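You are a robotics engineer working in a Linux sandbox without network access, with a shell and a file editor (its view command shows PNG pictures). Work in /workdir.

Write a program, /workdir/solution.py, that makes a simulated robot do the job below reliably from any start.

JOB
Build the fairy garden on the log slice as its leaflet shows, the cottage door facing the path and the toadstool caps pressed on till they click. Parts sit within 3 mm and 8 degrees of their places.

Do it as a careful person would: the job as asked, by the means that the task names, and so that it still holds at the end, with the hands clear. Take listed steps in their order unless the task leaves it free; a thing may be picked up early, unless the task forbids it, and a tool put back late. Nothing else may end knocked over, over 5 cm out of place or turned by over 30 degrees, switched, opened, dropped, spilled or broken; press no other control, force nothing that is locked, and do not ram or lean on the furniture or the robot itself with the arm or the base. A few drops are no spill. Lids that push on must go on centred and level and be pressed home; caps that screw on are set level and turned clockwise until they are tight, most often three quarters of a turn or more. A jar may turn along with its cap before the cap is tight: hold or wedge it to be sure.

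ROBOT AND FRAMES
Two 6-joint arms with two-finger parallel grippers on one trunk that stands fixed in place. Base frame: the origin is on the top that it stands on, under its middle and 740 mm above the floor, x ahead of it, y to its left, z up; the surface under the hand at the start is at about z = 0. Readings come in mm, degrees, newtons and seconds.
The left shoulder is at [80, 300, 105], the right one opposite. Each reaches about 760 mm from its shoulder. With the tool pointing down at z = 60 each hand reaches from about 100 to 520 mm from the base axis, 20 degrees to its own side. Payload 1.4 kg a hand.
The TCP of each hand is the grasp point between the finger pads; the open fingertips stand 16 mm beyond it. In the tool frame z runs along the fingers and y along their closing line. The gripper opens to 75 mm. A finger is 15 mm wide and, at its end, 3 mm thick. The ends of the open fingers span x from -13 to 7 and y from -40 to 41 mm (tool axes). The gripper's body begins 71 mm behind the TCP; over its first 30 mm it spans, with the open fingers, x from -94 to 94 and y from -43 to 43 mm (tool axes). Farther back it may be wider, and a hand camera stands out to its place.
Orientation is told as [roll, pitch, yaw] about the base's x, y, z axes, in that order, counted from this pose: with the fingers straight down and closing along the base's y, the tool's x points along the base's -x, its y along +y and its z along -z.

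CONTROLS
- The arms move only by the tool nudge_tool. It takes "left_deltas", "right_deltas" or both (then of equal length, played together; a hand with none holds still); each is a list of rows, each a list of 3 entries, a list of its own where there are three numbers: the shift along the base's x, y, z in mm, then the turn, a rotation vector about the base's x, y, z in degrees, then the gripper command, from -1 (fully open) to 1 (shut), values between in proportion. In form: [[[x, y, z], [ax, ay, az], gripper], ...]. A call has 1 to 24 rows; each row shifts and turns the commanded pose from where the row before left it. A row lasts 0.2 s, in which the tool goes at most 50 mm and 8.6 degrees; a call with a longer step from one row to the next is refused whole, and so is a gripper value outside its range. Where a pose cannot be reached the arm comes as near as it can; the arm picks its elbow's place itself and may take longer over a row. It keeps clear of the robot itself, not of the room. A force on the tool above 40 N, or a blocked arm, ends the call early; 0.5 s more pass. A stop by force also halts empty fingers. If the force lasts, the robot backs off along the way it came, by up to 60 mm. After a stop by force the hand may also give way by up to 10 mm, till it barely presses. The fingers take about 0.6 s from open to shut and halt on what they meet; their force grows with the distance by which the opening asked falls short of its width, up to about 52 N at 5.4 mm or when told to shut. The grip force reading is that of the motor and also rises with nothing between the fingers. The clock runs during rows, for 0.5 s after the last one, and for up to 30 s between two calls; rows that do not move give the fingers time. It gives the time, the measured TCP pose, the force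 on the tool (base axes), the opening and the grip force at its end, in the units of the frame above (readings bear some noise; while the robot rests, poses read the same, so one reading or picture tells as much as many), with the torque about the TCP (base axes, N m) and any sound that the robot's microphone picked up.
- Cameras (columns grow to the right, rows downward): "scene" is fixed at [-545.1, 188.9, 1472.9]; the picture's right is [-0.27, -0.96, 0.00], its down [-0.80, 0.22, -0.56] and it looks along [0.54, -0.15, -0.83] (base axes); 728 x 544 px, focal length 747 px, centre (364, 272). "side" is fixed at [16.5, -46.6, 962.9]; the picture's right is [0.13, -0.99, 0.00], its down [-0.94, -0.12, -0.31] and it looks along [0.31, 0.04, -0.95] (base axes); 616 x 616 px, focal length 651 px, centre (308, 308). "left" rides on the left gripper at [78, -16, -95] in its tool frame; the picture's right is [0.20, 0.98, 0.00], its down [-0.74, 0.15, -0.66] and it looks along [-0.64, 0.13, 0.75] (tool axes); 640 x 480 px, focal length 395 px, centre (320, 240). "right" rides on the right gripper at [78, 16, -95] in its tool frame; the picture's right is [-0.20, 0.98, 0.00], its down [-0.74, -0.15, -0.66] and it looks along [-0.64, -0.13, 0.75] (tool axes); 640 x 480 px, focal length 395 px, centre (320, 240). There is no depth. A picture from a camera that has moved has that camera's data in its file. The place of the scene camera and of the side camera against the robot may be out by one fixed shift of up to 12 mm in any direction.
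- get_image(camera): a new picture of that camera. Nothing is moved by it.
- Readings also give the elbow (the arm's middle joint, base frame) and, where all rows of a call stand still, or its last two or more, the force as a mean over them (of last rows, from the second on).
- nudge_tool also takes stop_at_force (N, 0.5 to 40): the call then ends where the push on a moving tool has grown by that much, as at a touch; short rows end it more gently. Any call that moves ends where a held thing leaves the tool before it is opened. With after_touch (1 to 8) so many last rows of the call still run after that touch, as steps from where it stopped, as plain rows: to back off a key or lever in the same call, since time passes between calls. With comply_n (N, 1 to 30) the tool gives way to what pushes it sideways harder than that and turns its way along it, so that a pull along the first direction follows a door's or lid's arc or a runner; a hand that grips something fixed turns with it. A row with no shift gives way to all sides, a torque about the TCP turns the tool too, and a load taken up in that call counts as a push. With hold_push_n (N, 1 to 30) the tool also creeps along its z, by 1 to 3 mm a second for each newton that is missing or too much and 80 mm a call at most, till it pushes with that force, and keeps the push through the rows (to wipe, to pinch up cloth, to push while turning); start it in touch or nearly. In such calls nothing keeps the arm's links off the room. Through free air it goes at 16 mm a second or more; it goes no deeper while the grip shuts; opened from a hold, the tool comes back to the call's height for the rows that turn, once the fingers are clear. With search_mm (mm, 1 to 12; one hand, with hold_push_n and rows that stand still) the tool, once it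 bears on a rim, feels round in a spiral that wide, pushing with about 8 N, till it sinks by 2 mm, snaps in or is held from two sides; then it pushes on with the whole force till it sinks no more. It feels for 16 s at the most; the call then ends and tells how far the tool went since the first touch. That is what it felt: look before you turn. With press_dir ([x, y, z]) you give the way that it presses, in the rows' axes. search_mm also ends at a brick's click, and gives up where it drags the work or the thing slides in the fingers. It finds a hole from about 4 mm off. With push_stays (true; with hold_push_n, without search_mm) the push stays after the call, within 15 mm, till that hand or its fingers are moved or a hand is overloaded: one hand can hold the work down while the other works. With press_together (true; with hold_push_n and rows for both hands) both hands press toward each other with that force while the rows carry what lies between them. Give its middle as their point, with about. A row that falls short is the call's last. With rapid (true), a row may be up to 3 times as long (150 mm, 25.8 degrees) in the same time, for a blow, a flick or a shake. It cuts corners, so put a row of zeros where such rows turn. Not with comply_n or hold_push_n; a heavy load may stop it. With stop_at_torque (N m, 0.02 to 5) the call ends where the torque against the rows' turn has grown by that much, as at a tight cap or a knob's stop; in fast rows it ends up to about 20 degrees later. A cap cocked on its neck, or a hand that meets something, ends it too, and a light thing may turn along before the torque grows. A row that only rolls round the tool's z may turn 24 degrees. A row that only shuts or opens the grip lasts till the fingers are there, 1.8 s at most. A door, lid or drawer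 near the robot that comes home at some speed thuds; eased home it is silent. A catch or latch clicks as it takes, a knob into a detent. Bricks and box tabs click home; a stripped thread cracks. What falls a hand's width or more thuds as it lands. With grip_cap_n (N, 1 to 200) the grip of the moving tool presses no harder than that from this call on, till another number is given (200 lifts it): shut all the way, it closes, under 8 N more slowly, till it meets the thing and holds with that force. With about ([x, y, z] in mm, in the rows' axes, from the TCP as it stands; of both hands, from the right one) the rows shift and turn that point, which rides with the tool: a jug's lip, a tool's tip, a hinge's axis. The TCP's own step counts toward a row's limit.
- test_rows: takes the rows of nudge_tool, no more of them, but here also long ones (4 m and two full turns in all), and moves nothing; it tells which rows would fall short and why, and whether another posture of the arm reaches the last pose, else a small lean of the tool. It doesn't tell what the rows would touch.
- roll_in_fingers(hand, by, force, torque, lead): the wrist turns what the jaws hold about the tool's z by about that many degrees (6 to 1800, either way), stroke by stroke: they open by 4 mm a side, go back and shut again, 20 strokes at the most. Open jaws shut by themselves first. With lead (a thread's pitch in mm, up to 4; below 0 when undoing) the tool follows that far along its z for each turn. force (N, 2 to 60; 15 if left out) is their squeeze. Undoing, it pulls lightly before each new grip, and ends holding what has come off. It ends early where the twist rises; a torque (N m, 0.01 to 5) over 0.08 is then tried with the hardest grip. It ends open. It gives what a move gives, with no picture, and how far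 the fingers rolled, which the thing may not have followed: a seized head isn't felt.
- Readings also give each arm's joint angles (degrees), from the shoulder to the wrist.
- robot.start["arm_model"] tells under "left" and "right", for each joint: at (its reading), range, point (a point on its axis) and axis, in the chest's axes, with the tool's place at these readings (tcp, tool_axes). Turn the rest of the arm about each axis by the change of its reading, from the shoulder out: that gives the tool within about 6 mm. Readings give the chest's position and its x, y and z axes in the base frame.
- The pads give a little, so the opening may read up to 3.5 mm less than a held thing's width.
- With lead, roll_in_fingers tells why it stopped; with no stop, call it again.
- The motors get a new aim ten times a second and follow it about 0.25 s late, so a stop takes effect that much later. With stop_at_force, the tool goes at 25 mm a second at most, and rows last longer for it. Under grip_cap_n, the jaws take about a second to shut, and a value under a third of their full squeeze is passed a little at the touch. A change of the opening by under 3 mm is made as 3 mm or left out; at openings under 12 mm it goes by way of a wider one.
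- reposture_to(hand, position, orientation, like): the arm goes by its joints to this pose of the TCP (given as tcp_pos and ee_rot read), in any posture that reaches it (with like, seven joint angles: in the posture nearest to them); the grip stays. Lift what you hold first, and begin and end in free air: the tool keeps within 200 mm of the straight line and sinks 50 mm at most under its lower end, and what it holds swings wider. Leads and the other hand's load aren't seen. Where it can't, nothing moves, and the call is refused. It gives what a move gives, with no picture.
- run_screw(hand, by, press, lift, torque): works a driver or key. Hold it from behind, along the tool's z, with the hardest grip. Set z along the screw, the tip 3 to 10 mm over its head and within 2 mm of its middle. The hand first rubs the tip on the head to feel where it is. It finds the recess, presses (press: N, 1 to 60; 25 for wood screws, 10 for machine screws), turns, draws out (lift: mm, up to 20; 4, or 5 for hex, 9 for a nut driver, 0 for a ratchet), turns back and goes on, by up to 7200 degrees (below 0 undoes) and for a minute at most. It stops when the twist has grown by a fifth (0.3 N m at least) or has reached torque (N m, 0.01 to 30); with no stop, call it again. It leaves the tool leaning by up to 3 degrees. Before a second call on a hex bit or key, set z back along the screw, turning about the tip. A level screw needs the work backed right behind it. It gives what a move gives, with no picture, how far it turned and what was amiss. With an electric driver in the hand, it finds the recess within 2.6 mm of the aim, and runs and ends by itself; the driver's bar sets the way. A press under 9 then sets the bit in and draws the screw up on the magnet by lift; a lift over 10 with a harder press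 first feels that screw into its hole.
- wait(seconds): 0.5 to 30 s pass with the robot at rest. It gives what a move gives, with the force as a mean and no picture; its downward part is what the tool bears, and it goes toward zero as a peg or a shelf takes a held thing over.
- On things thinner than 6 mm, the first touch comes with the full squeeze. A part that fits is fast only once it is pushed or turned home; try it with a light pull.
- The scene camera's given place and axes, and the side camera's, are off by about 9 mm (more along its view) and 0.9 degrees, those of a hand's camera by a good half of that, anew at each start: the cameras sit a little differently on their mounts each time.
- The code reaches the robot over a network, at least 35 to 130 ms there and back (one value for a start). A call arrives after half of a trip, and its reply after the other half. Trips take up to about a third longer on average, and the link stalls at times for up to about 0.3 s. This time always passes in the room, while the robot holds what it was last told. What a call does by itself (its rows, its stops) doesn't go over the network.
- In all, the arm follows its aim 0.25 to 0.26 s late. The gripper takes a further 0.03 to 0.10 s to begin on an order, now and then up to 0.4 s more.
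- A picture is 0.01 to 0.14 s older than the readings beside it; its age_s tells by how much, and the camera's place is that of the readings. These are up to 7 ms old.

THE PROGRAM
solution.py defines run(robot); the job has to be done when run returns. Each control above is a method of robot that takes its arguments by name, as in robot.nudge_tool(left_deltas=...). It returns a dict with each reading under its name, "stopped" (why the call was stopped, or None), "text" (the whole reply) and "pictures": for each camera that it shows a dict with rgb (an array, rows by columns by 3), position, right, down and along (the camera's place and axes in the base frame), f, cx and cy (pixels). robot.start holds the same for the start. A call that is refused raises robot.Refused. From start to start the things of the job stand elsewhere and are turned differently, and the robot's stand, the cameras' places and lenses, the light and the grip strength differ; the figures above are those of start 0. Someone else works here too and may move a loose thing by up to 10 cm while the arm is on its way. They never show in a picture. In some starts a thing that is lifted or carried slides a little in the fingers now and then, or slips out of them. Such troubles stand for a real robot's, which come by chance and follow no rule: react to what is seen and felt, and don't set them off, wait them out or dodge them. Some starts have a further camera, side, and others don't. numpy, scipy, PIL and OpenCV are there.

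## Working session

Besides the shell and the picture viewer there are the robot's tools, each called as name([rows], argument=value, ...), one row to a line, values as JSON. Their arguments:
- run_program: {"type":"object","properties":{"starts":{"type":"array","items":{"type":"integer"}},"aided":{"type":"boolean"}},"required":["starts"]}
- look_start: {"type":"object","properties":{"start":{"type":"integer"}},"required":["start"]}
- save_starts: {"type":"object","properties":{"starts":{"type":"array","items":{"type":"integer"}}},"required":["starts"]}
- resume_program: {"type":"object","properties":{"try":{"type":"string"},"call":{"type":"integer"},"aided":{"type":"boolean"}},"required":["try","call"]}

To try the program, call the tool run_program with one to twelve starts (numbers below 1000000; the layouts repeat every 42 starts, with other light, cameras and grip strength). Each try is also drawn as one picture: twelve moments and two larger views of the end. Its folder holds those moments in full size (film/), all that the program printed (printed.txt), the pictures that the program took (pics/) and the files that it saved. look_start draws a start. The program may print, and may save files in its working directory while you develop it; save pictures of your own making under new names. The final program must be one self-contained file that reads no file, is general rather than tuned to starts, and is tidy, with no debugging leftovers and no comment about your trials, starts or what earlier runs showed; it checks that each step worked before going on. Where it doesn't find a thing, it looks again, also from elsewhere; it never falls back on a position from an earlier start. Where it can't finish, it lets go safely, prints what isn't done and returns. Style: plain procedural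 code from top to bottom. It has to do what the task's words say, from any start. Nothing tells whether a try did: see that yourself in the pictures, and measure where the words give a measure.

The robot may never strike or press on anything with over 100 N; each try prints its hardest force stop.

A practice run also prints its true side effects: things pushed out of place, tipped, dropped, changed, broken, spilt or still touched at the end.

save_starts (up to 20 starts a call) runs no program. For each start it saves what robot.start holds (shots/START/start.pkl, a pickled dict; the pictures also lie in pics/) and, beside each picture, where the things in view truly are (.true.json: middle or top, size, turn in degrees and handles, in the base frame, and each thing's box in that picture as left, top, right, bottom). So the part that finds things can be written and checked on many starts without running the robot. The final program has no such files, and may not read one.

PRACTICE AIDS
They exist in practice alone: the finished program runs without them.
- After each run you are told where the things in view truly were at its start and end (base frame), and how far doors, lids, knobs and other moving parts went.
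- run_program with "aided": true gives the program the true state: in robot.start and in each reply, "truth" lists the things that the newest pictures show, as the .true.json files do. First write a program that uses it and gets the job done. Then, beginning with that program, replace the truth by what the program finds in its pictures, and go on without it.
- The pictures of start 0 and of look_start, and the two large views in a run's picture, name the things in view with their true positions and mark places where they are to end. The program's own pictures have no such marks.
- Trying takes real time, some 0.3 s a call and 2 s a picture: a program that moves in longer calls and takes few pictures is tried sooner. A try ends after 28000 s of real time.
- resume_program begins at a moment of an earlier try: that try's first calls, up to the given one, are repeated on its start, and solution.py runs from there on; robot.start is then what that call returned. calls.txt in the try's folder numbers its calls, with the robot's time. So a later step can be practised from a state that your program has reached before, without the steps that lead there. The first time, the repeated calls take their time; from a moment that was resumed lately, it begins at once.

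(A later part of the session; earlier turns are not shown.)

```bash
cd /workdir; ls; wc -l src/*; cat src/p1.py
```

```text
base.py
cal1.pkl
cal1.py
cal2.pkl
cal2.py
cal3.pkl
cal3.py
cal4.py
cal5.pkl
cal5.py
col1.py
colfit.py
data.py
dl.py
e1.py
e2.py
e3.py
e4.py
e5.py
e6.py
fing1.py
fing2.pkl
fing2.py
fitfk.py
fitshape.py
grid.py
hand.py
mont.py
off.py
off2.py
pics
ps.log
rect.py
runs
shots
shp.py
solution.py
src
start0
survey.py
survey.txt
sv.py
sweep.py
t.py
tr.py
v
   31 src/dev.py
  186 src/p1.py
   43 src/p1b.py
  163 src/p2.py
   47 src/p2a.py
  125 src/p3.py
   73 src/p3a.py
   31 src/p4.py
  342 src/p5.py
   28 src/sv_only.py
 1069 total
"""Builds the fairy garden on the log slice.

The hand cameras do all the seeing. Every thing is modelled as a few coloured convex pieces, and its pose comes
from fitting the model's edges to a picture. The same fits calibrate the arms, whose readings are some degrees off.
Poses are 4 x 4 matrices in the base frame; lengths are in mm and angles in degrees.
"""
import cv2
import numpy as np
from scipy.spatial import ConvexHull, cKDTree
from scipy.spatial.transform import Rotation

HANDS = ("left", "right")
OTHER = {"left": "right", "right": "left"}
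SIDE = {"left": 1, "right": -1}
X, Y, Z = np.eye(3)
DOWN = np.diag([-1.0, 1, -1, 1])


class Setback(Exception):
    """A step that didn't work out."""


# ---------------------------------------------------------------- poses

def frame(turn=(0, 0, 0), shift=(0, 0, 0)):
    """The pose (or stack of poses) with this rotation vector and origin."""
    turn, shift = np.broadcast_arrays(np.radians(turn), np.asarray(shift, float))
    angle = np.linalg.norm(turn, axis=-1)[..., None, None] + 1e-12
    cross = np.zeros(turn.shape + (3,))
    cross[..., [2, 0, 1], [1, 2, 0]] = turn
    cross[..., [1, 2, 0], [2, 0, 1]] = -turn
    cross /= angle
    pose = np.zeros(turn.shape[:-1] + (4, 4))
    pose[..., :3, :3] = np.eye(3) + np.sin(angle) * cross + (1 - np.cos(angle)) * cross @ cross
    pose[..., :3, 3] = shift
    pose[..., 3, 3] = 1
    return pose


def turned(axis, angle):
    return frame(np.multiply.outer(angle, axis))


def shifted(shift):
    return frame(shift=shift)


def inverse(pose):
    return np.linalg.inv(pose)


def twist(pose):
    """Rotation vector and origin of a pose, as six numbers."""
    turn = Rotation.from_matrix(pose[..., :3, :3].reshape(-1, 3, 3)).as_rotvec(degrees=True)
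    return np.concatenate([turn.reshape(pose.shape[:-2] + (3,)), pose[..., :3, 3]], -1)


def adjoint(pose):
    """The matrix that carries a small twist out of the pose's frame."""
    matrix = np.zeros(pose.shape[:-2] + (6, 6))
    matrix[..., :3, :3] = matrix[..., 3:, 3:] = pose[..., :3, :3]
    matrix[..., 3:, :3] = np.radians(np.cross(pose[..., :3, 3:], pose[..., :3, :3], axis=-2))
    return matrix


def carry(pose, points):
    """Points given in the pose's frame, in the frame that the pose is given in."""
    return np.asarray(points, float) @ np.swapaxes(pose[..., :3, :3], -1, -2) + pose[..., None, :3, 3]


def length(vectors):
    return np.linalg.norm(vectors, axis=-1)


def unit(vectors):
    return vectors / (length(vectors)[..., None] + 1e-12)


def angle_between(first, second):
    return np.degrees(np.arccos(np.clip((unit(first) * unit(second)).sum(-1), -1, 1)))


def grid(*axes):
    """Every combination of the values along the axes, one to a row."""
    return np.stack(np.meshgrid(*axes, indexing="ij"), -1).reshape(-1, len(axes)).astype(float)


# ---------------------------------------------------------------- the arms' kinematics

JOINT_LOW = np.array([-148, -88, 20, -88, 2, -118.0])
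JOINT_HIGH = np.array([173, 118, 175, 88, 178, 118.0])
JOINT_ZERO = np.array([0, 0, 0, 0, 90, 0.0])
JOINT_AXES = {hand: np.array([-side * Z, Y, Y, Y, -side * X, -side * Z]) for hand, side in SIDE.items()}
SHOULDER = {hand: np.array([60, 300.0 * side, 105]) for hand, side in SIDE.items()}
LINKS = {hand: np.array([SHOULDER[hand], 20 * X, 264 * Z, (-60, 0, 245), 74.5 * Z, (0, 0, 0)]) for hand in HANDS}
WRIST_TO_TCP = shifted((44, 0, 166))
CAMERA_MOUNT = {"left": frame((-34.37, -27.96, 74.69), (78, -16, -95)),
                "right": frame((-29.51, -36.25, 96.81), (78, 16, -95))}
LINK_MASSES = np.array([0, 1.2, 1.0, 0.45, 0.4, 0.7])
LINK_MIDDLES = np.array([(0, 0, 0), (0, 0, 132), (-30, 0, 122), (0, 0, 37), (0, 0, 30), (9, 0, 81.0)])

# What the readings leave out: joint offsets, joint sag per N m, the foot's turn and shift, the camera mount's.
OFFSETS, SAG, FOOT, MOUNT = (slice(start, start + 6) for start in (0, 6, 12, 18))
USUAL_ERRORS = np.array([0, 0, 0, 0, 0, 0, 0, 0.04, 0.015, 0.42, 0.95, 0, 0, -0.8, 0, 0, 0, 0, 0, 0, 0, 0, 0, 0])
ERROR_SPREAD = np.array([0.7, 0.7, 0.7, 2.5, 2, 3, 0.01, 0.02, 0.02, 0.2, 0.35, 0.01,
                         0.4, 0.6, 0.3, 6, 6, 3, 0.15, 0.15, 0.15, 0.25, 0.25, 0.35])


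def link_poses(hand, joints):
    """The poses of the six links, for one set of joint angles or a stack of them."""
    steps = frame((np.asarray(joints) - JOINT_ZERO)[..., None] * JOINT_AXES[hand], LINKS[hand])
    for index in range(1, 6):
        steps[..., index, :, :] = steps[..., index - 1, :, :] @ steps[..., index, :, :]
    return steps


def read_tool(hand, joints):
    """The tool pose that the robot reads at these joint angles."""
    return link_poses(hand, joints)[..., 5, :, :] @ WRIST_TO_TCP


def solve_joints(hand, tool):
    """The joint angles at which the robot reads this tool pose; NaN where it is too far away."""
    side = SIDE[hand]
    wrist = (tool @ inverse(WRIST_TO_TCP))[..., :3, 3] - SHOULDER[hand]
    azimuth = np.degrees(np.arctan2(wrist[..., 1], wrist[..., 0]))
    local = turned(Z, -azimuth) @ tool
    pitch = np.arctan2(local[..., 0, 2], local[..., 2, 2]) % (2 * np.pi)
    swing = -np.degrees(np.arcsin(np.clip(local[..., 1, 2], -1, 1)))
    rest = turned(X, -swing) @ turned(Y, -np.degrees(pitch)) @ local
    roll = np.degrees(np.arctan2(rest[..., 1, 0], rest[..., 0, 0]))
    out = length(wrist[..., :2]) - 20 - 74.5 * np.sin(pitch)
    up = wrist[..., 2] - 74.5 * np.cos(pitch)
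    upper, fore = 264.0, np.hypot(60, 245)
    cosine = (out ** 2 + up ** 2 - upper ** 2 - fore ** 2) / (2 * upper * fore)
    bend = np.where(abs(cosine) < 0.995, np.arccos(np.clip(cosine, -1, 1)), np.nan)
    shoulder = np.arctan2(out, up) - np.arctan2(fore * np.sin(bend), upper + fore * cosine)
    elbow = bend + np.arctan2(60, 245)
    shoulder, elbow, pitch = np.degrees([shoulder, elbow, pitch])
    return np.stack([-side * azimuth, shoulder, elbow, pitch - shoulder - elbow, 90 - side * swing, -side * roll], -1)


def joint_errors(hand, joints, errors):
    """How far the joints truly stand from their readings: offsets, and sag under the arm's weight."""
    links = link_poses(hand, joints)
    turns, origins = links[..., :3, :3], links[..., :3, 3]
    axes = (turns @ JOINT_AXES[hand][..., None])[..., 0]
    moments = ((turns @ LINK_MIDDLES[..., None])[..., 0] + origins) * LINK_MASSES[:, None]
    beyond = np.triu(np.ones((6, 6)))
    lever = beyond @ moments - (beyond @ LINK_MASSES)[:, None] * origins
    torques = 0.00981 * (axes[..., 1] * lever[..., 0] - axes[..., 0] * lever[..., 1])
    return errors[OFFSETS] + errors[SAG] * torques


def foot_error(hand, errors):
    foot = shifted(SHOULDER[hand] * (1, 1, 0))
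    return foot @ frame(errors[FOOT][:3], errors[FOOT][3:]) @ inverse(foot)


def true_links(hand, joints, errors):
    return foot_error(hand, errors) @ link_poses(hand, joints + joint_errors(hand, joints, errors))


def true_tool(hand, joints, errors):
    return true_links(hand, joints, errors)[..., 5, :, :] @ WRIST_TO_TCP


def true_mount(hand, errors):
    return CAMERA_MOUNT[hand] @ frame(errors[MOUNT][:3], errors[MOUNT][3:])


def true_camera(hand, joints, errors):
    return true_tool(hand, joints, errors) @ true_mount(hand, errors)


def joints_for(hand, tool, errors):
    """The joint readings at which the tool truly has this pose."""
    true = solve_joints(hand, inverse(foot_error(hand, errors)) @ tool)
    first = true - joint_errors(hand, true, errors)
    return true - joint_errors(hand, first, errors)


def joint_room(joints):
    """Degrees left to the nearest joint limit; far below zero where there is no solution."""
    return np.nan_to_num(np.minimum(joints - JOINT_LOW, JOINT_HIGH - joints), nan=-1e3).min(-1)
```

```bash
cd /workdir; cat src/p1b.py src/p2.py
```

```text
# ---------------------------------------------------------------- colours

# Means and spreads of log(red / green), log(blue / green) and log brightness, counted from the table's own.
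COLOURS = {
    "table": (0, 0, -0.15, 0.03, 0.03, 0.35), "grey": (0.14, 0.17, -0.65, 0.04, 0.07, 0.4),
    "white": (0.16, 0.12, 0.25, 0.04, 0.05, 0.35), "stone": (0.14, 0.18, 0.15, 0.04, 0.05, 0.25),
    "wood": (0.3, -0.07, 0.25, 0.05, 0.05, 0.35), "rings": (0.3, -0.13, 0.3, 0.06, 0.05, 0.25),
    "bark": (0.28, 0, -0.45, 0.04, 0.06, 0.5), "dark": (0.43, -0.27, -0.8, 0.1, 0.18, 0.45),
    "leaf": (0.06, -0.55, -0.55, 0.12, 0.22, 0.45), "cream": (0.19, -0.01, 0.15, 0.035, 0.045, 0.4),
    "shade": (0.24, -0.05, -0.55, 0.035, 0.055, 0.35), "blue": (-0.2, 0.55, -0.5, 0.2, 0.15, 0.4),
    "yellow": (0.27, -0.48, 0.05, 0.05, 0.12, 0.35), "brown": (0.48, -0.02, -0.35, 0.05, 0.04, 0.35),
    "orange": (0.71, -0.2, -0.4, 0.09, 0.09, 0.35), "red": (0.95, 0.07, -0.25, 0.28, 0.08, 0.45),
    "black": (0.18, 0.12, -0.8, 0.1, 0.1, 0.3), "green": (-0.28, -0.22, -0.4, 0.16, 0.12, 0.35),
}
COLOUR_NAMES = list(COLOURS)
RAGGED = ("bark", "rings", "leaf")
BIN_LOW, BIN_STEP, BIN_COUNTS = np.array([-0.6, -0.9, -2]), np.array([0.025, 0.025, 0.25]), np.array([76, 64, 12])


def likeness_table():
    """For each bin of colour space and each colour, from -1 (unlike) to 1 (as like as any other colour)."""
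    values = np.array(list(COLOURS.values()))
    bins = BIN_LOW + BIN_STEP * (grid(*map(range, BIN_COUNTS)) + 0.5)
    unlikeness = (((bins[:, None] - values[:, :3]) / values[:, 3:]) ** 2).sum(-1) / 2
    excess = unlikeness - np.minimum(unlikeness.min(1, keepdims=True), 4)
    return np.vstack([np.clip(2 - excess / 1.5, -1, 1), np.zeros(len(values))]).astype(np.float32)


LIKENESS = likeness_table()
HIDDEN = len(LIKENESS) - 1


def colour_bins(smooth):
    """Each pixel's bin of colour space. The green table stands in for a grey card."""
    logs = np.log(smooth + 6.0, dtype=np.float32)
    features = logs @ np.float32([[1, 0, 1 / 3], [-1, -1, 1 / 3], [0, 1, 1 / 3]])
    few = features[::5, ::5].reshape(-1, 3)
    table = few[(abs(few[:, :2] + 0.25) < 0.2).all(1) & (few[:, :2].sum(1) < -0.25) & (few[:, 2] > 3.6)]
    table = np.median(np.vstack([table, np.tile((-0.13, -0.21, 4.7), (150, 1))]), 0)
    steps = np.clip((features - np.float32(table + BIN_LOW)) / np.float32(BIN_STEP), 0, BIN_COUNTS - 1).astype(np.uint16)
    return steps @ np.uint16([BIN_COUNTS[1] * BIN_COUNTS[2], BIN_COUNTS[2], 1])

# ---------------------------------------------------------------- shapes

def block(colour, xs, ys, zs):
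    return colour, grid(xs, ys, zs)


def lathe(colour, *profile, at=(0, 0), sides=24):
    """A turned piece from its (radius, height) profile."""
    angles = np.linspace(0, 2 * np.pi, sides, endpoint=False)
    return colour, np.array([(at[0] + r * np.cos(a), at[1] + r * np.sin(a), z) for r, z in profile for a in angles])


def prism(colour, outline, ys):
    """A piece with this (x, z) outline, drawn out along y."""
    return colour, np.array([(x, y, z) for x, z in outline for y in ys], float)


def placed(piece, pose):
    return piece[0], carry(pose, piece[1])


def solid(pieces):
    """Faces, edges and extent of a shape that is made of coloured convex pieces."""
    hulls = [ConvexHull(corners) for _, corners in pieces]
    ends, sides = [], []
    for hull in (hull for hull, (colour, _) in zip(hulls, pieces) if colour not in RAGGED):
        for index, (triangle, neighbours) in enumerate(zip(hull.simplices, hull.neighbors)):
            for corner, neighbour in enumerate(neighbours):
                normals = hull.equations[[index, neighbour], :3]
                if neighbour > index and normals[0] @ normals[1] < 0.9999:
                    ends.append(hull.points[np.delete(triangle, corner)])
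                    sides.append(normals)
    faces = [np.unique(hull.equations.round(6), axis=0) for hull in hulls]
    most = max(map(len, faces))
    corners = np.concatenate([hull.points for hull in hulls])
    middles = np.array([(hull.min_bound + hull.max_bound) / 2 for hull in hulls])
    middle = (corners.min(0) + corners.max(0)) / 2
    return {"faces": np.array([np.pad(planes, ((0, most - len(planes)), (0, 0)), "edge") for planes in faces]),
            "colours": np.array([COLOUR_NAMES.index(colour) for colour, _ in pieces]),
            "middles": middles, "radii": np.array([length(h.points - m).max() for h, m in zip(hulls, middles)]),
            "pieces": [hull.points[hull.vertices] for hull in hulls], "middle": middle, "radius": length(corners - middle).max(), "corners": corners,
            "ends": np.array(ends), "sides": np.array(sides)}


def with_skin(shape, step):
    """Adds points on the shape's surface, about a step apart."""
    low, high = shape["corners"].min(0), shape["corners"].max(0)
    skin = []
    for axis, sign in grid(range(3), (1, -1)).astype(int):
        spans = [np.linspace(a + 0.3, b - 0.3, int((b - a) / step) + 2) for a, b in zip(low, high)]
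        spans[axis] = [(low if sign > 0 else high)[axis]]
        eye = shape["middle"] - 5000 * sign * np.eye(3)[axis]
        rays = unit(grid(*spans) - eye)
        depth, owner, _, normal = cast([(shape, shifted(-eye))], rays)
        skin.append((eye + rays * depth[:, None])[(owner == 0) & (abs(normal[:, axis]) > 0.5)])
    return {**shape, "skin": np.concatenate(skin)}


def cast(scene, rays):
    """What rays from the origin meet first among the (shape, pose) pairs: depth, index, colour and normal."""
    depth, owner = np.full(len(rays), 1e4), np.full(len(rays), -1)
    colour, normal = np.full(len(rays), -1), np.zeros((len(rays), 3))
    directions = unit(rays)
    for index, (shape, pose) in enumerate(scene):
        middles = carry(pose, shape["middles"])
        along = np.maximum(directions @ middles.T, 0)
        ray, piece = np.nonzero((middles ** 2).sum(1) - along ** 2 < shape["radii"] ** 2)
        if not len(ray):
            continue
        normals = shape["faces"][..., :3] @ pose[:3, :3].T
        inside = normals @ pose[:3, 3] - shape["faces"][..., 3] - 0.04
        slope = (normals[piece] @ rays[ray, :, None])[..., 0]
        crossing = inside[piece] / np.where(slope == 0, -1e-9, slope)
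        entries = np.where(slope <= 0, crossing, -1e9)
        entry = entries.max(1)
        hits = np.nonzero((entry < np.where(slope <= 0, 1e9, crossing).min(1)) & (entry > 0) & (entry < depth[ray]))[0]
        hits = hits[np.argsort(-entry[hits])]
        ray, piece = ray[hits], piece[hits]
        depth[ray], owner[ray], colour[ray] = entry[hits], index, shape["colours"][piece]
        normal[ray] = normals[piece, entries[hits].argmax(1)]
    return depth, owner, colour, normal


def half_round(radius, height, count):
    return [(radius * np.cos(a), height + radius * np.sin(a)) for a in np.linspace(0, np.pi, count)]


def pegs(colour):
    return [lathe(colour, (1.7, 0), (2.9, 1.5), (2.9, 11), at=(x, 0), sides=12) for x in (-22, 22)]


def hole(at, radius, top):
    return lathe("dark", (radius, top - 1), (radius, top), at=at, sides=16)


def stone(number):
    corners = lathe("stone", (1, 37.5), (1, 38.8), sides=7)[1] * (10.7, 8.4, 1)
    return placed(("stone", corners), frame(23.5 * number * Z, (3 * (-1) ** number, 12 - 24 * number, 0)))


def finger_pieces(opening, depth):
    tip = [(6.9, 0.1, 15.9), (-5.3, 0.1, 15.9), (5.7, 3.1, 14.2), (-5, 2.5, 14.2)]
    waist = [(6, 0.1, -11.4), (5.8, 7.5, -11.4), (-30.1, 0.9, -11.4), (-29, 3, -11.4)]
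    root = waist + np.array([(0, 0, -1), (0, 0.413, -1), (-0.92, 0.066, -1), (-0.92, 0.09, -1)]) * (depth - 11.4)
    return [("grey", (np.array(corners) + opening / 2 * Y) * (1, side, 1))
            for corners in (tip + waist, [*waist, *root]) for side in (1, -1)]


# Where the parts go, in the frame of the slice: x, y, height of the part's foot, and turn.
SEATS = {"cottage": [(0, 52, 28, 0)], "roof": [(0, 52, 80, 0)], "pot": [(0, 52, 108, 0)],
         "stem": [(-70, 60, 27, 0), (-84, 6, 27, 0), (76, 52, 27, 0)],
         "cap": [(-70, 60, 66, 0), (-84, 6, 66, 0), (76, 52, 66, 0)],
         "lantern": [(56, -6, 27, 0)], "fence": [(-66, -59, 27, -28), (66, -59, 27, 28)], "arch": [(0, -88, 27, 0)]}
ARCH_RIMS = list(zip(half_round(18, 55, 7), half_round(26, 55, 7)))

PIECES = {
    "slice": [lathe("bark", (121, 0), (121, 36.2), sides=32), lathe("rings", (112, 34), (112, 36.8), sides=32)]
    + [hole(seat[:2], 5.2, 37) for seat in SEATS["stem"]] + [hole(SEATS["lantern"][0][:2], 4.2, 37)]
    + [hole(carry(frame(turn * Z, (x, y, 0)), [peg * X])[0, :2], 3.3, 37)
       for x, y, _, turn in SEATS["fence"] + SEATS["arch"] for peg in (-22, 22)]
    + [stone(number) for number in range(4)]
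    + [lathe("leaf", (r, 36), (r, 38 + 0.6 * r), (r / 2, 38 + r), at=(x, y), sides=8)
       for x, y, r in ((-40, 96, 11), (41, 96, 12), (96, 6, 13), (-35, -17, 15))],
    "cottage": [block("cream", (-25, 25), (-22, 22), (0, 60)), block("shade", (-20, 20), (-16.5, 16.5), (59, 60.1)),
                prism("blue", [(-8.3, 11), (8.3, 11)] + half_round(8.3, 34, 7), (-22.3, -21))]
    + [block("yellow", xs, ys, (32.3, 46.2)) for side in (1, -1)
       for xs, ys in (((11.2 * side, 21.6 * side), (-22.3, -21)), ((24 * side, 25.3 * side), (-5.2, 5.2)))],
    "roof": [block("wood", (-18.5, 18.5), (-15.7, 15.7), (0, 8)), hole((0, 0), 4.2, 38.4),
             prism("brown", [(side * x, z) for side in (1, -1) for x, z in ((33.4, 8), (33.4, 12.7), (9, 38.3))],
                   (-27.3, 27.3))],
    "pot": [lathe("orange", (2.7, 0), (3.7, 1), (3.7, 10)), lathe("orange", (7.4, 10), (7, 30.2)),
            lathe("orange", (8.5, 30.2), (8.5, 34)), lathe("black", (5.35, 33), (5.35, 34.1))],
    "stem": [lathe("white", (3.5, 0), (4.85, 1.3), (4.85, 11)), lathe("white", (8.5, 11), (7.2, 39)),
             lathe("white", (4, 39), (4, 45.7), (2.7, 47))],
    "cap": [lathe("red", (16.1, 0), (16.1, 8.1), (14.7, 11.5), (12.3, 14.5), (8.5, 17), (4, 18.4), (1, 19), sides=32)],
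    "lantern": [lathe("black", (2.8, 0), (3.8, 1), (3.8, 11)), lathe("black", (7, 11), (2.8, 20.6)),
                lathe("black", (2.8, 20.6), (2.8, 57.6), sides=16), lathe("black", (6.9, 57.6), (6.9, 60.4)),
                lathe("yellow", (6.9, 60.4), (6.8, 71.5)), lathe("black", (7.9, 71.5), (7.9, 73.4), (1.8, 79.5))],
    "fence": pegs("white") + [block("white", (-22, 22), (-1.8, 1.8), (z - 2.5, z + 2.5)) for z in (18, 32)]
    + [prism("white", [(x - 4, 11.5), (x + 4, 11.5), (x + 4, 42.4), (x, 46.5), (x - 4, 42.4)], (-3.4, 3.4))
       for x in range(-22, 23, 11)],
    "arch": pegs("green") + [block("green", (18 * side, 26 * side), (-5, 5), (11, 55)) for side in (1, -1)]
    + [prism("green", first + second, (-5, 5)) for first, second in zip(ARCH_RIMS, ARCH_RIMS[1:])],
    "fence holder": [block("wood", (-45, 45), (-62, 62), (0, 20))],
    "peg holder": [block("wood", (-105, 105), (-25, 25), (0, 20))],
}
SKIN_STEPS = {"slice": 5, "fence holder": 5, "peg holder": 5, "cottage": 3.5, "roof": 3.5}
SHAPES = {kind: with_skin(solid(pieces), SKIN_STEPS.get(kind, 2.5)) for kind, pieces in PIECES.items()}

# For each kind: its main colour, the turn about its own axis that leaves it the same, and the ways it can rest.
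UPRIGHT, ON_FACE, UPSIDE_DOWN = (0, 0, 0), (90, 0, 0), (180, 0, 0)
KINDS = {
    "slice": ("rings", 360, [UPRIGHT]), "fence holder": ("wood", 180, [UPRIGHT]), "peg holder": ("wood", 180, [UPRIGHT]),
    "cottage": ("cream", 360, [UPRIGHT, ON_FACE, (-90, 0, 0), (0, 90, 0), (0, -90, 0), UPSIDE_DOWN]),
    "roof": ("brown", 180, [UPRIGHT, ON_FACE, (0, 28, 0), (0, 134, 0), UPSIDE_DOWN]),
    "pot": ("orange", 15, [UPRIGHT, (87, 0, 0), UPSIDE_DOWN]), "stem": ("white", 15, [UPRIGHT, (93, 0, 0)]),
    "cap": ("red", 15, [UPRIGHT, UPSIDE_DOWN]), "lantern": ("yellow", 15, [(89, 0, 0)]),
    "fence": ("white", 180, [ON_FACE]), "arch": ("green", 180, [ON_FACE]),
}
# The holes of the holders, laid out like the seats.
SOCKETS = {"fence holder": {kind: [(0, y, 9, 0) for y in (-44, 0, 44)] for kind in ("fence", "arch")},
           "peg holder": {kind: [(x, 0, 9.5, 0) for x in range(-84, 85, 42)] for kind in ("lantern", "pot")}}
```

```bash
cd /workdir; cat src/p3.py src/p4.py
```

```text
# ---------------------------------------------------------------- fitting a shape to a picture

def project(view, points):
    """Pixels of points that are given in the camera's frame."""
    return points[..., :2] / np.maximum(points[..., 2:], 1) * view["focal"] + view["centre"]


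def rays_through(view, pixels):
    return np.concatenate([(pixels - view["centre"]) / view["focal"], np.ones(pixels.shape[:-1] + (1,))], -1)


def bins_at(view, pixels):
    """The colour bins at these pixels. The picture's border counts as hidden, and so does all beyond it."""
    columns, rows = np.moveaxis(np.clip(pixels + 0.5, 0, 2 * view["centre"]).astype(int), -1, 0)
    return view["bins"][rows, columns]


def paint(view, mask, pieces, pose):
    """Marks in the mask where convex pieces show, at this pose in the camera's frame."""
    for corners in pieces:
        points = carry(pose, corners)
        if points[:, 2].min() > 10:
            cv2.fillConvexPoly(mask, cv2.convexHull(project(view, points).round().astype(np.int32)), 1)


def match_colours(view, shape, pose, others, reach):
    """Slides the shape across the picture, by up to reach mm, to where the colours bear it out best.

    Poses are in the camera's frame. Gives the score (1 at best, 0 for nothing there), the share of the shape that
    is in sight, and the pose."""
    corners = project(view, carry(pose, shape["corners"]))
    step = max(1, np.sqrt(np.ptp(corners, axis=0).prod()) / np.clip(shape["radius"] / 3, 18, 40))
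    spans = [np.arange(values.min() - 2 * step, values.max() + 3 * step, step) for values in corners.T]
    pixels = grid(*spans)
    rays = rays_through(view, pixels)
    depth, owner, colour, _ = cast([(shape, pose)], rays)
    other_depth, _, other_colour, _ = cast(others, rays)
    counts = np.bincount(colour[owner == 0], minlength=1)
    inside = (owner == 0) & (depth < other_depth)
    around = cv2.dilate(np.uint8(inside).reshape(len(spans[0]), -1), np.ones((5, 5))).ravel() > 0
    around &= (owner < 0) & (other_colour != counts.argmax())
    if inside.sum() < 5:
        return 0, 0, pose
    weights = np.append(counts[colour[inside]] ** -0.5 / np.sqrt(counts).sum(),
                        np.full(around.sum(), -inside.sum() / counts.sum() / (around.sum() + 1))) / 2
    colours = np.append(colour[inside], np.full(around.sum(), counts.argmax()))
    pixels = np.concatenate([pixels[inside], pixels[around]])
    scale = carry(pose, [shape["middle"]])[0, 2] / view["focal"]
    slide, span = np.zeros(2), reach / scale
    while True:
        slides = slide + grid(range(-4, 5), range(-4, 5)) * span / 4
        bins = bins_at(view, pixels + slides[:, None])
        scores = LIKENESS[bins, colours] @ weights
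        best = np.argmax(scores - 0.04 * (length(slides) * scale / reach) ** 2)
        slide, span = slides[best], span / 4
        if span < max(1.2, step / 2):
            return scores[best], (bins[best] != HIDDEN) @ abs(weights), shifted((*slide * scale, 0)) @ pose


def visible_edges(view, shape, pose, others):
    """Points on the edges that the shape shows: in the camera's frame, as pixels, the ways across, the colours."""
    facing = (shape["sides"] @ (inverse(pose)[:3, 3] - shape["ends"][:, 0])[..., None])[..., 0] > 0
    sharp = (shape["sides"][:, 0] * shape["sides"][:, 1]).sum(1) < 0.8
    ends = carry(pose, shape["ends"][(facing.sum(1) == 1) | (facing.all(1) & sharp)])
    runs = np.diff(project(view, ends), axis=1)[:, 0]
    reached = np.append(0, np.cumsum(np.minimum(length(runs), 600)))
    stations = np.arange(1, reached[-1], max(2, reached[-1] / 700))
    on = np.searchsorted(reached, stations) - 1
    points = ends[on, 0] + ((stations - reached[on]) / np.diff(reached)[on])[:, None] * (ends[on, 1] - ends[on, 0])
    pixels, across = project(view, points), unit(runs[on]) @ np.array([[0, 1], [-1, 0]])
    rays = rays_through(view, pixels + np.array([0, -1.2, 1.2])[:, None, None] * across)
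    depth, owner, colour, normal = (found.reshape((3, len(points)) + found.shape[1:])
                                    for found in cast([(shape, pose)] + others, rays.reshape(-1, 3)))
    hidden = (depth[0] < points[:, 2] - 0.5) | ((owner[1:] > 0) & (depth[1:] < points[:, 2] - 3)).any(0)
    hidden |= (bins_at(view, pixels + np.array([-3, 3])[:, None, None] * across) == HIDDEN).any(0)
    marked = (colour[1] != colour[2]) | (abs(depth[1] - depth[2]) > 6) | ((normal[1] * normal[2]).sum(1) < 0.7)
    keep = ~hidden & marked & (owner[1:] == 0).any(0) & (points[:, 2] > 15)
    return points[keep], pixels[keep], across[keep], colour[1:, keep]


def find_edges(view, pixels, across, colours, radius):
    """How many pixels across each expected edge lies in the picture, and how clear it is there, from 0 to 1."""
    offsets = np.arange(-round(radius) - 2, round(radius) + 2.1, 0.5)
    places = pixels[:, None] + across[:, None] * offsets[:, None]
    levels = cv2.remap(view["smooth"], np.float32(places), None, cv2.INTER_LINEAR, None, cv2.BORDER_REPLICATE) * 1.0
    change = length(levels[:, 4:] - levels[:, :-4])
    contrast = (change / (levels[:, 4:] + levels[:, :-4] + 40).mean(-1))[:, 1:-1]
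    bins = bins_at(view, places)
    agreement = (bins[:, :-6] != HIDDEN) * (bins[:, 6:] != HIDDEN) * 1.0
    for side, colour in zip((bins[:, :-6], bins[:, 6:]), colours[..., None]):
        agreement *= np.where(colour < 0, 1, 0.7 + 0.3 * LIKENESS[side, colour])
    peaks = (change[:, 1:-1] >= change[:, 2:]) & (change[:, 1:-1] >= change[:, :-2])
    scores = peaks * np.minimum(contrast, 0.5) * agreement * np.exp(-0.85 * (offsets[3:-3] / radius) ** 2)
    row, best = np.arange(len(pixels)), scores.argmax(1)
    before, at, after = (change[row, best + shift] for shift in range(3))
    fine = 0.25 * np.clip((before - after) / (before - 2 * at + after - 1e-9), -1, 1)
    return offsets[best + 3] + fine, (scores[row, best] > 0) * np.minimum(contrast[row, best] / 0.15, 1) ** 2


def fit_edges(view, shape, pose, others, pivot, covariance, start, reach):
    """Fits the shape to the picture's edges, searching from start on and up to reach pixels across.

    The shape is expected at pose, give or take a turn and a shift with this covariance in the pivot's frame."""
    change = twist(inverse(pivot) @ start @ inverse(pose) @ pivot)
    stiffness = np.linalg.inv(covariance)
    fit = {"pose": start, "edges": 0, "count": 0}
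    for radius in np.geomspace(reach, 1.8, 5):
        points, pixels, across, colours = visible_edges(view, shape, fit["pose"], others)
        if len(points) < 8:
            return {**fit, "edges": 0}
        offsets, clearness = find_edges(view, pixels, across, colours, radius)
        slopes = np.c_[across, -(across * points[:, :2]).sum(1) / points[:, 2]] * view["focal"] / points[:, 2:]
        levers = carry(inverse(pivot), points) - change[3:]
        jacobian = np.c_[np.radians(np.cross(levers, slopes @ pivot[:3, :3])), slopes @ pivot[:3, :3]]
        step = np.zeros(6)
        for _ in range(3):
            weighted = jacobian.T * clearness / (1 + (3 * (offsets - jacobian @ step) / radius) ** 2)
            step = np.linalg.solve(weighted @ jacobian + stiffness, weighted @ offsets - stiffness @ change)
        change, offsets = change + step, offsets - jacobian @ step
        fit = {"pose": pivot @ frame(change[:3], change[3:]) @ inverse(pivot) @ pose, "count": len(points),
               "pivot": pivot @ shifted(change[3:]), "information": weighted @ jacobian, "pull": weighted @ offsets,
               "edges": np.mean(np.sqrt(clearness) / (1 + (offsets / 0.9) ** 4)), "change": change}
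    return fit


# ---------------------------------------------------------------- the robot's bulk, as balls (x, y, z, radius)

FINGER_BALLS = np.concatenate([
    np.linspace((6.5 - front, front, z, front), (x + back, back, z, back), count) for z, x, front, back, count in (
        (14.3, -6, 1.7, 1.6, 4), (10.5, -10, 2, 1.8, 4), (6, -14, 2.4, 2, 5), (1, -19, 2.8, 2.2, 5),
        (-5, -24, 3.3, 2.5, 5), (-12, -31, 4, 3, 5), (-21, -40, 6, 4, 5), (-32, -52, 9, 5, 5),
        (-45, -67, 12, 7, 5), (-59, -94, 14, 9, 6))])
HAND_BALLS = np.concatenate([np.c_[grid((-80, -55, -32, -8), (-30, 0, 30), [-78]), np.full(12, 16)],
                             np.linspace((-44, 0, -105, 32), (-44, 0, -185, 32), 4)])
CAMERA_BALLS = np.array([(0, 0, -115, 10), (22, 4, -113, 10), (44, 8, -110, 10), (64, 12, -107, 10), (87, 18, -105, 22)])
LINK_BALLS = [np.linspace((0, 0, -85, 48), (10, 0, 0, 50), 3), np.linspace((0, 0, 45, 38), (0, 0, 264, 42), 6),
              np.linspace((-60, 0, 30, 38), (-60, 0, 245, 40), 6),
              np.array([(0, 0, 40, 36), (-45, 0, 74.5, 34), (-70, 0, 74.5, 38)])]
MAST_BALLS = np.concatenate([np.c_[grid((-17, 17), (-17, 17), (10, 32)), np.full(8, 25)],
                             [(0, 0, 70, 38), (0, 0, 100, 30), (-10, 0, 130, 20)]])


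def hand_balls(hand, opening):
    """The balls of the fingers and then of the rest of the hand, in the tool's frame."""
    finger = FINGER_BALLS + (0, opening / 2, 0, 0)
    return np.concatenate([finger, finger * (1, -1, 1, 1), CAMERA_BALLS * (1, -SIDE[hand], 1, 1), HAND_BALLS])


def arm_balls(hand, joints, errors, in_hand):
    """The balls in the hand and then those of the links from the wrist down, in the base frame."""
    links = true_links(hand, joints, errors)
    groups = [(links[..., 5, :, :] @ WRIST_TO_TCP, in_hand)] + [(links[..., i, :, :], LINK_BALLS[i]) for i in (3, 2, 1, 0)]
    return (np.concatenate([carry(pose, balls[:, :3]) for pose, balls in groups], -2),
            np.concatenate([balls[:, 3] for _, balls in groups]))
```

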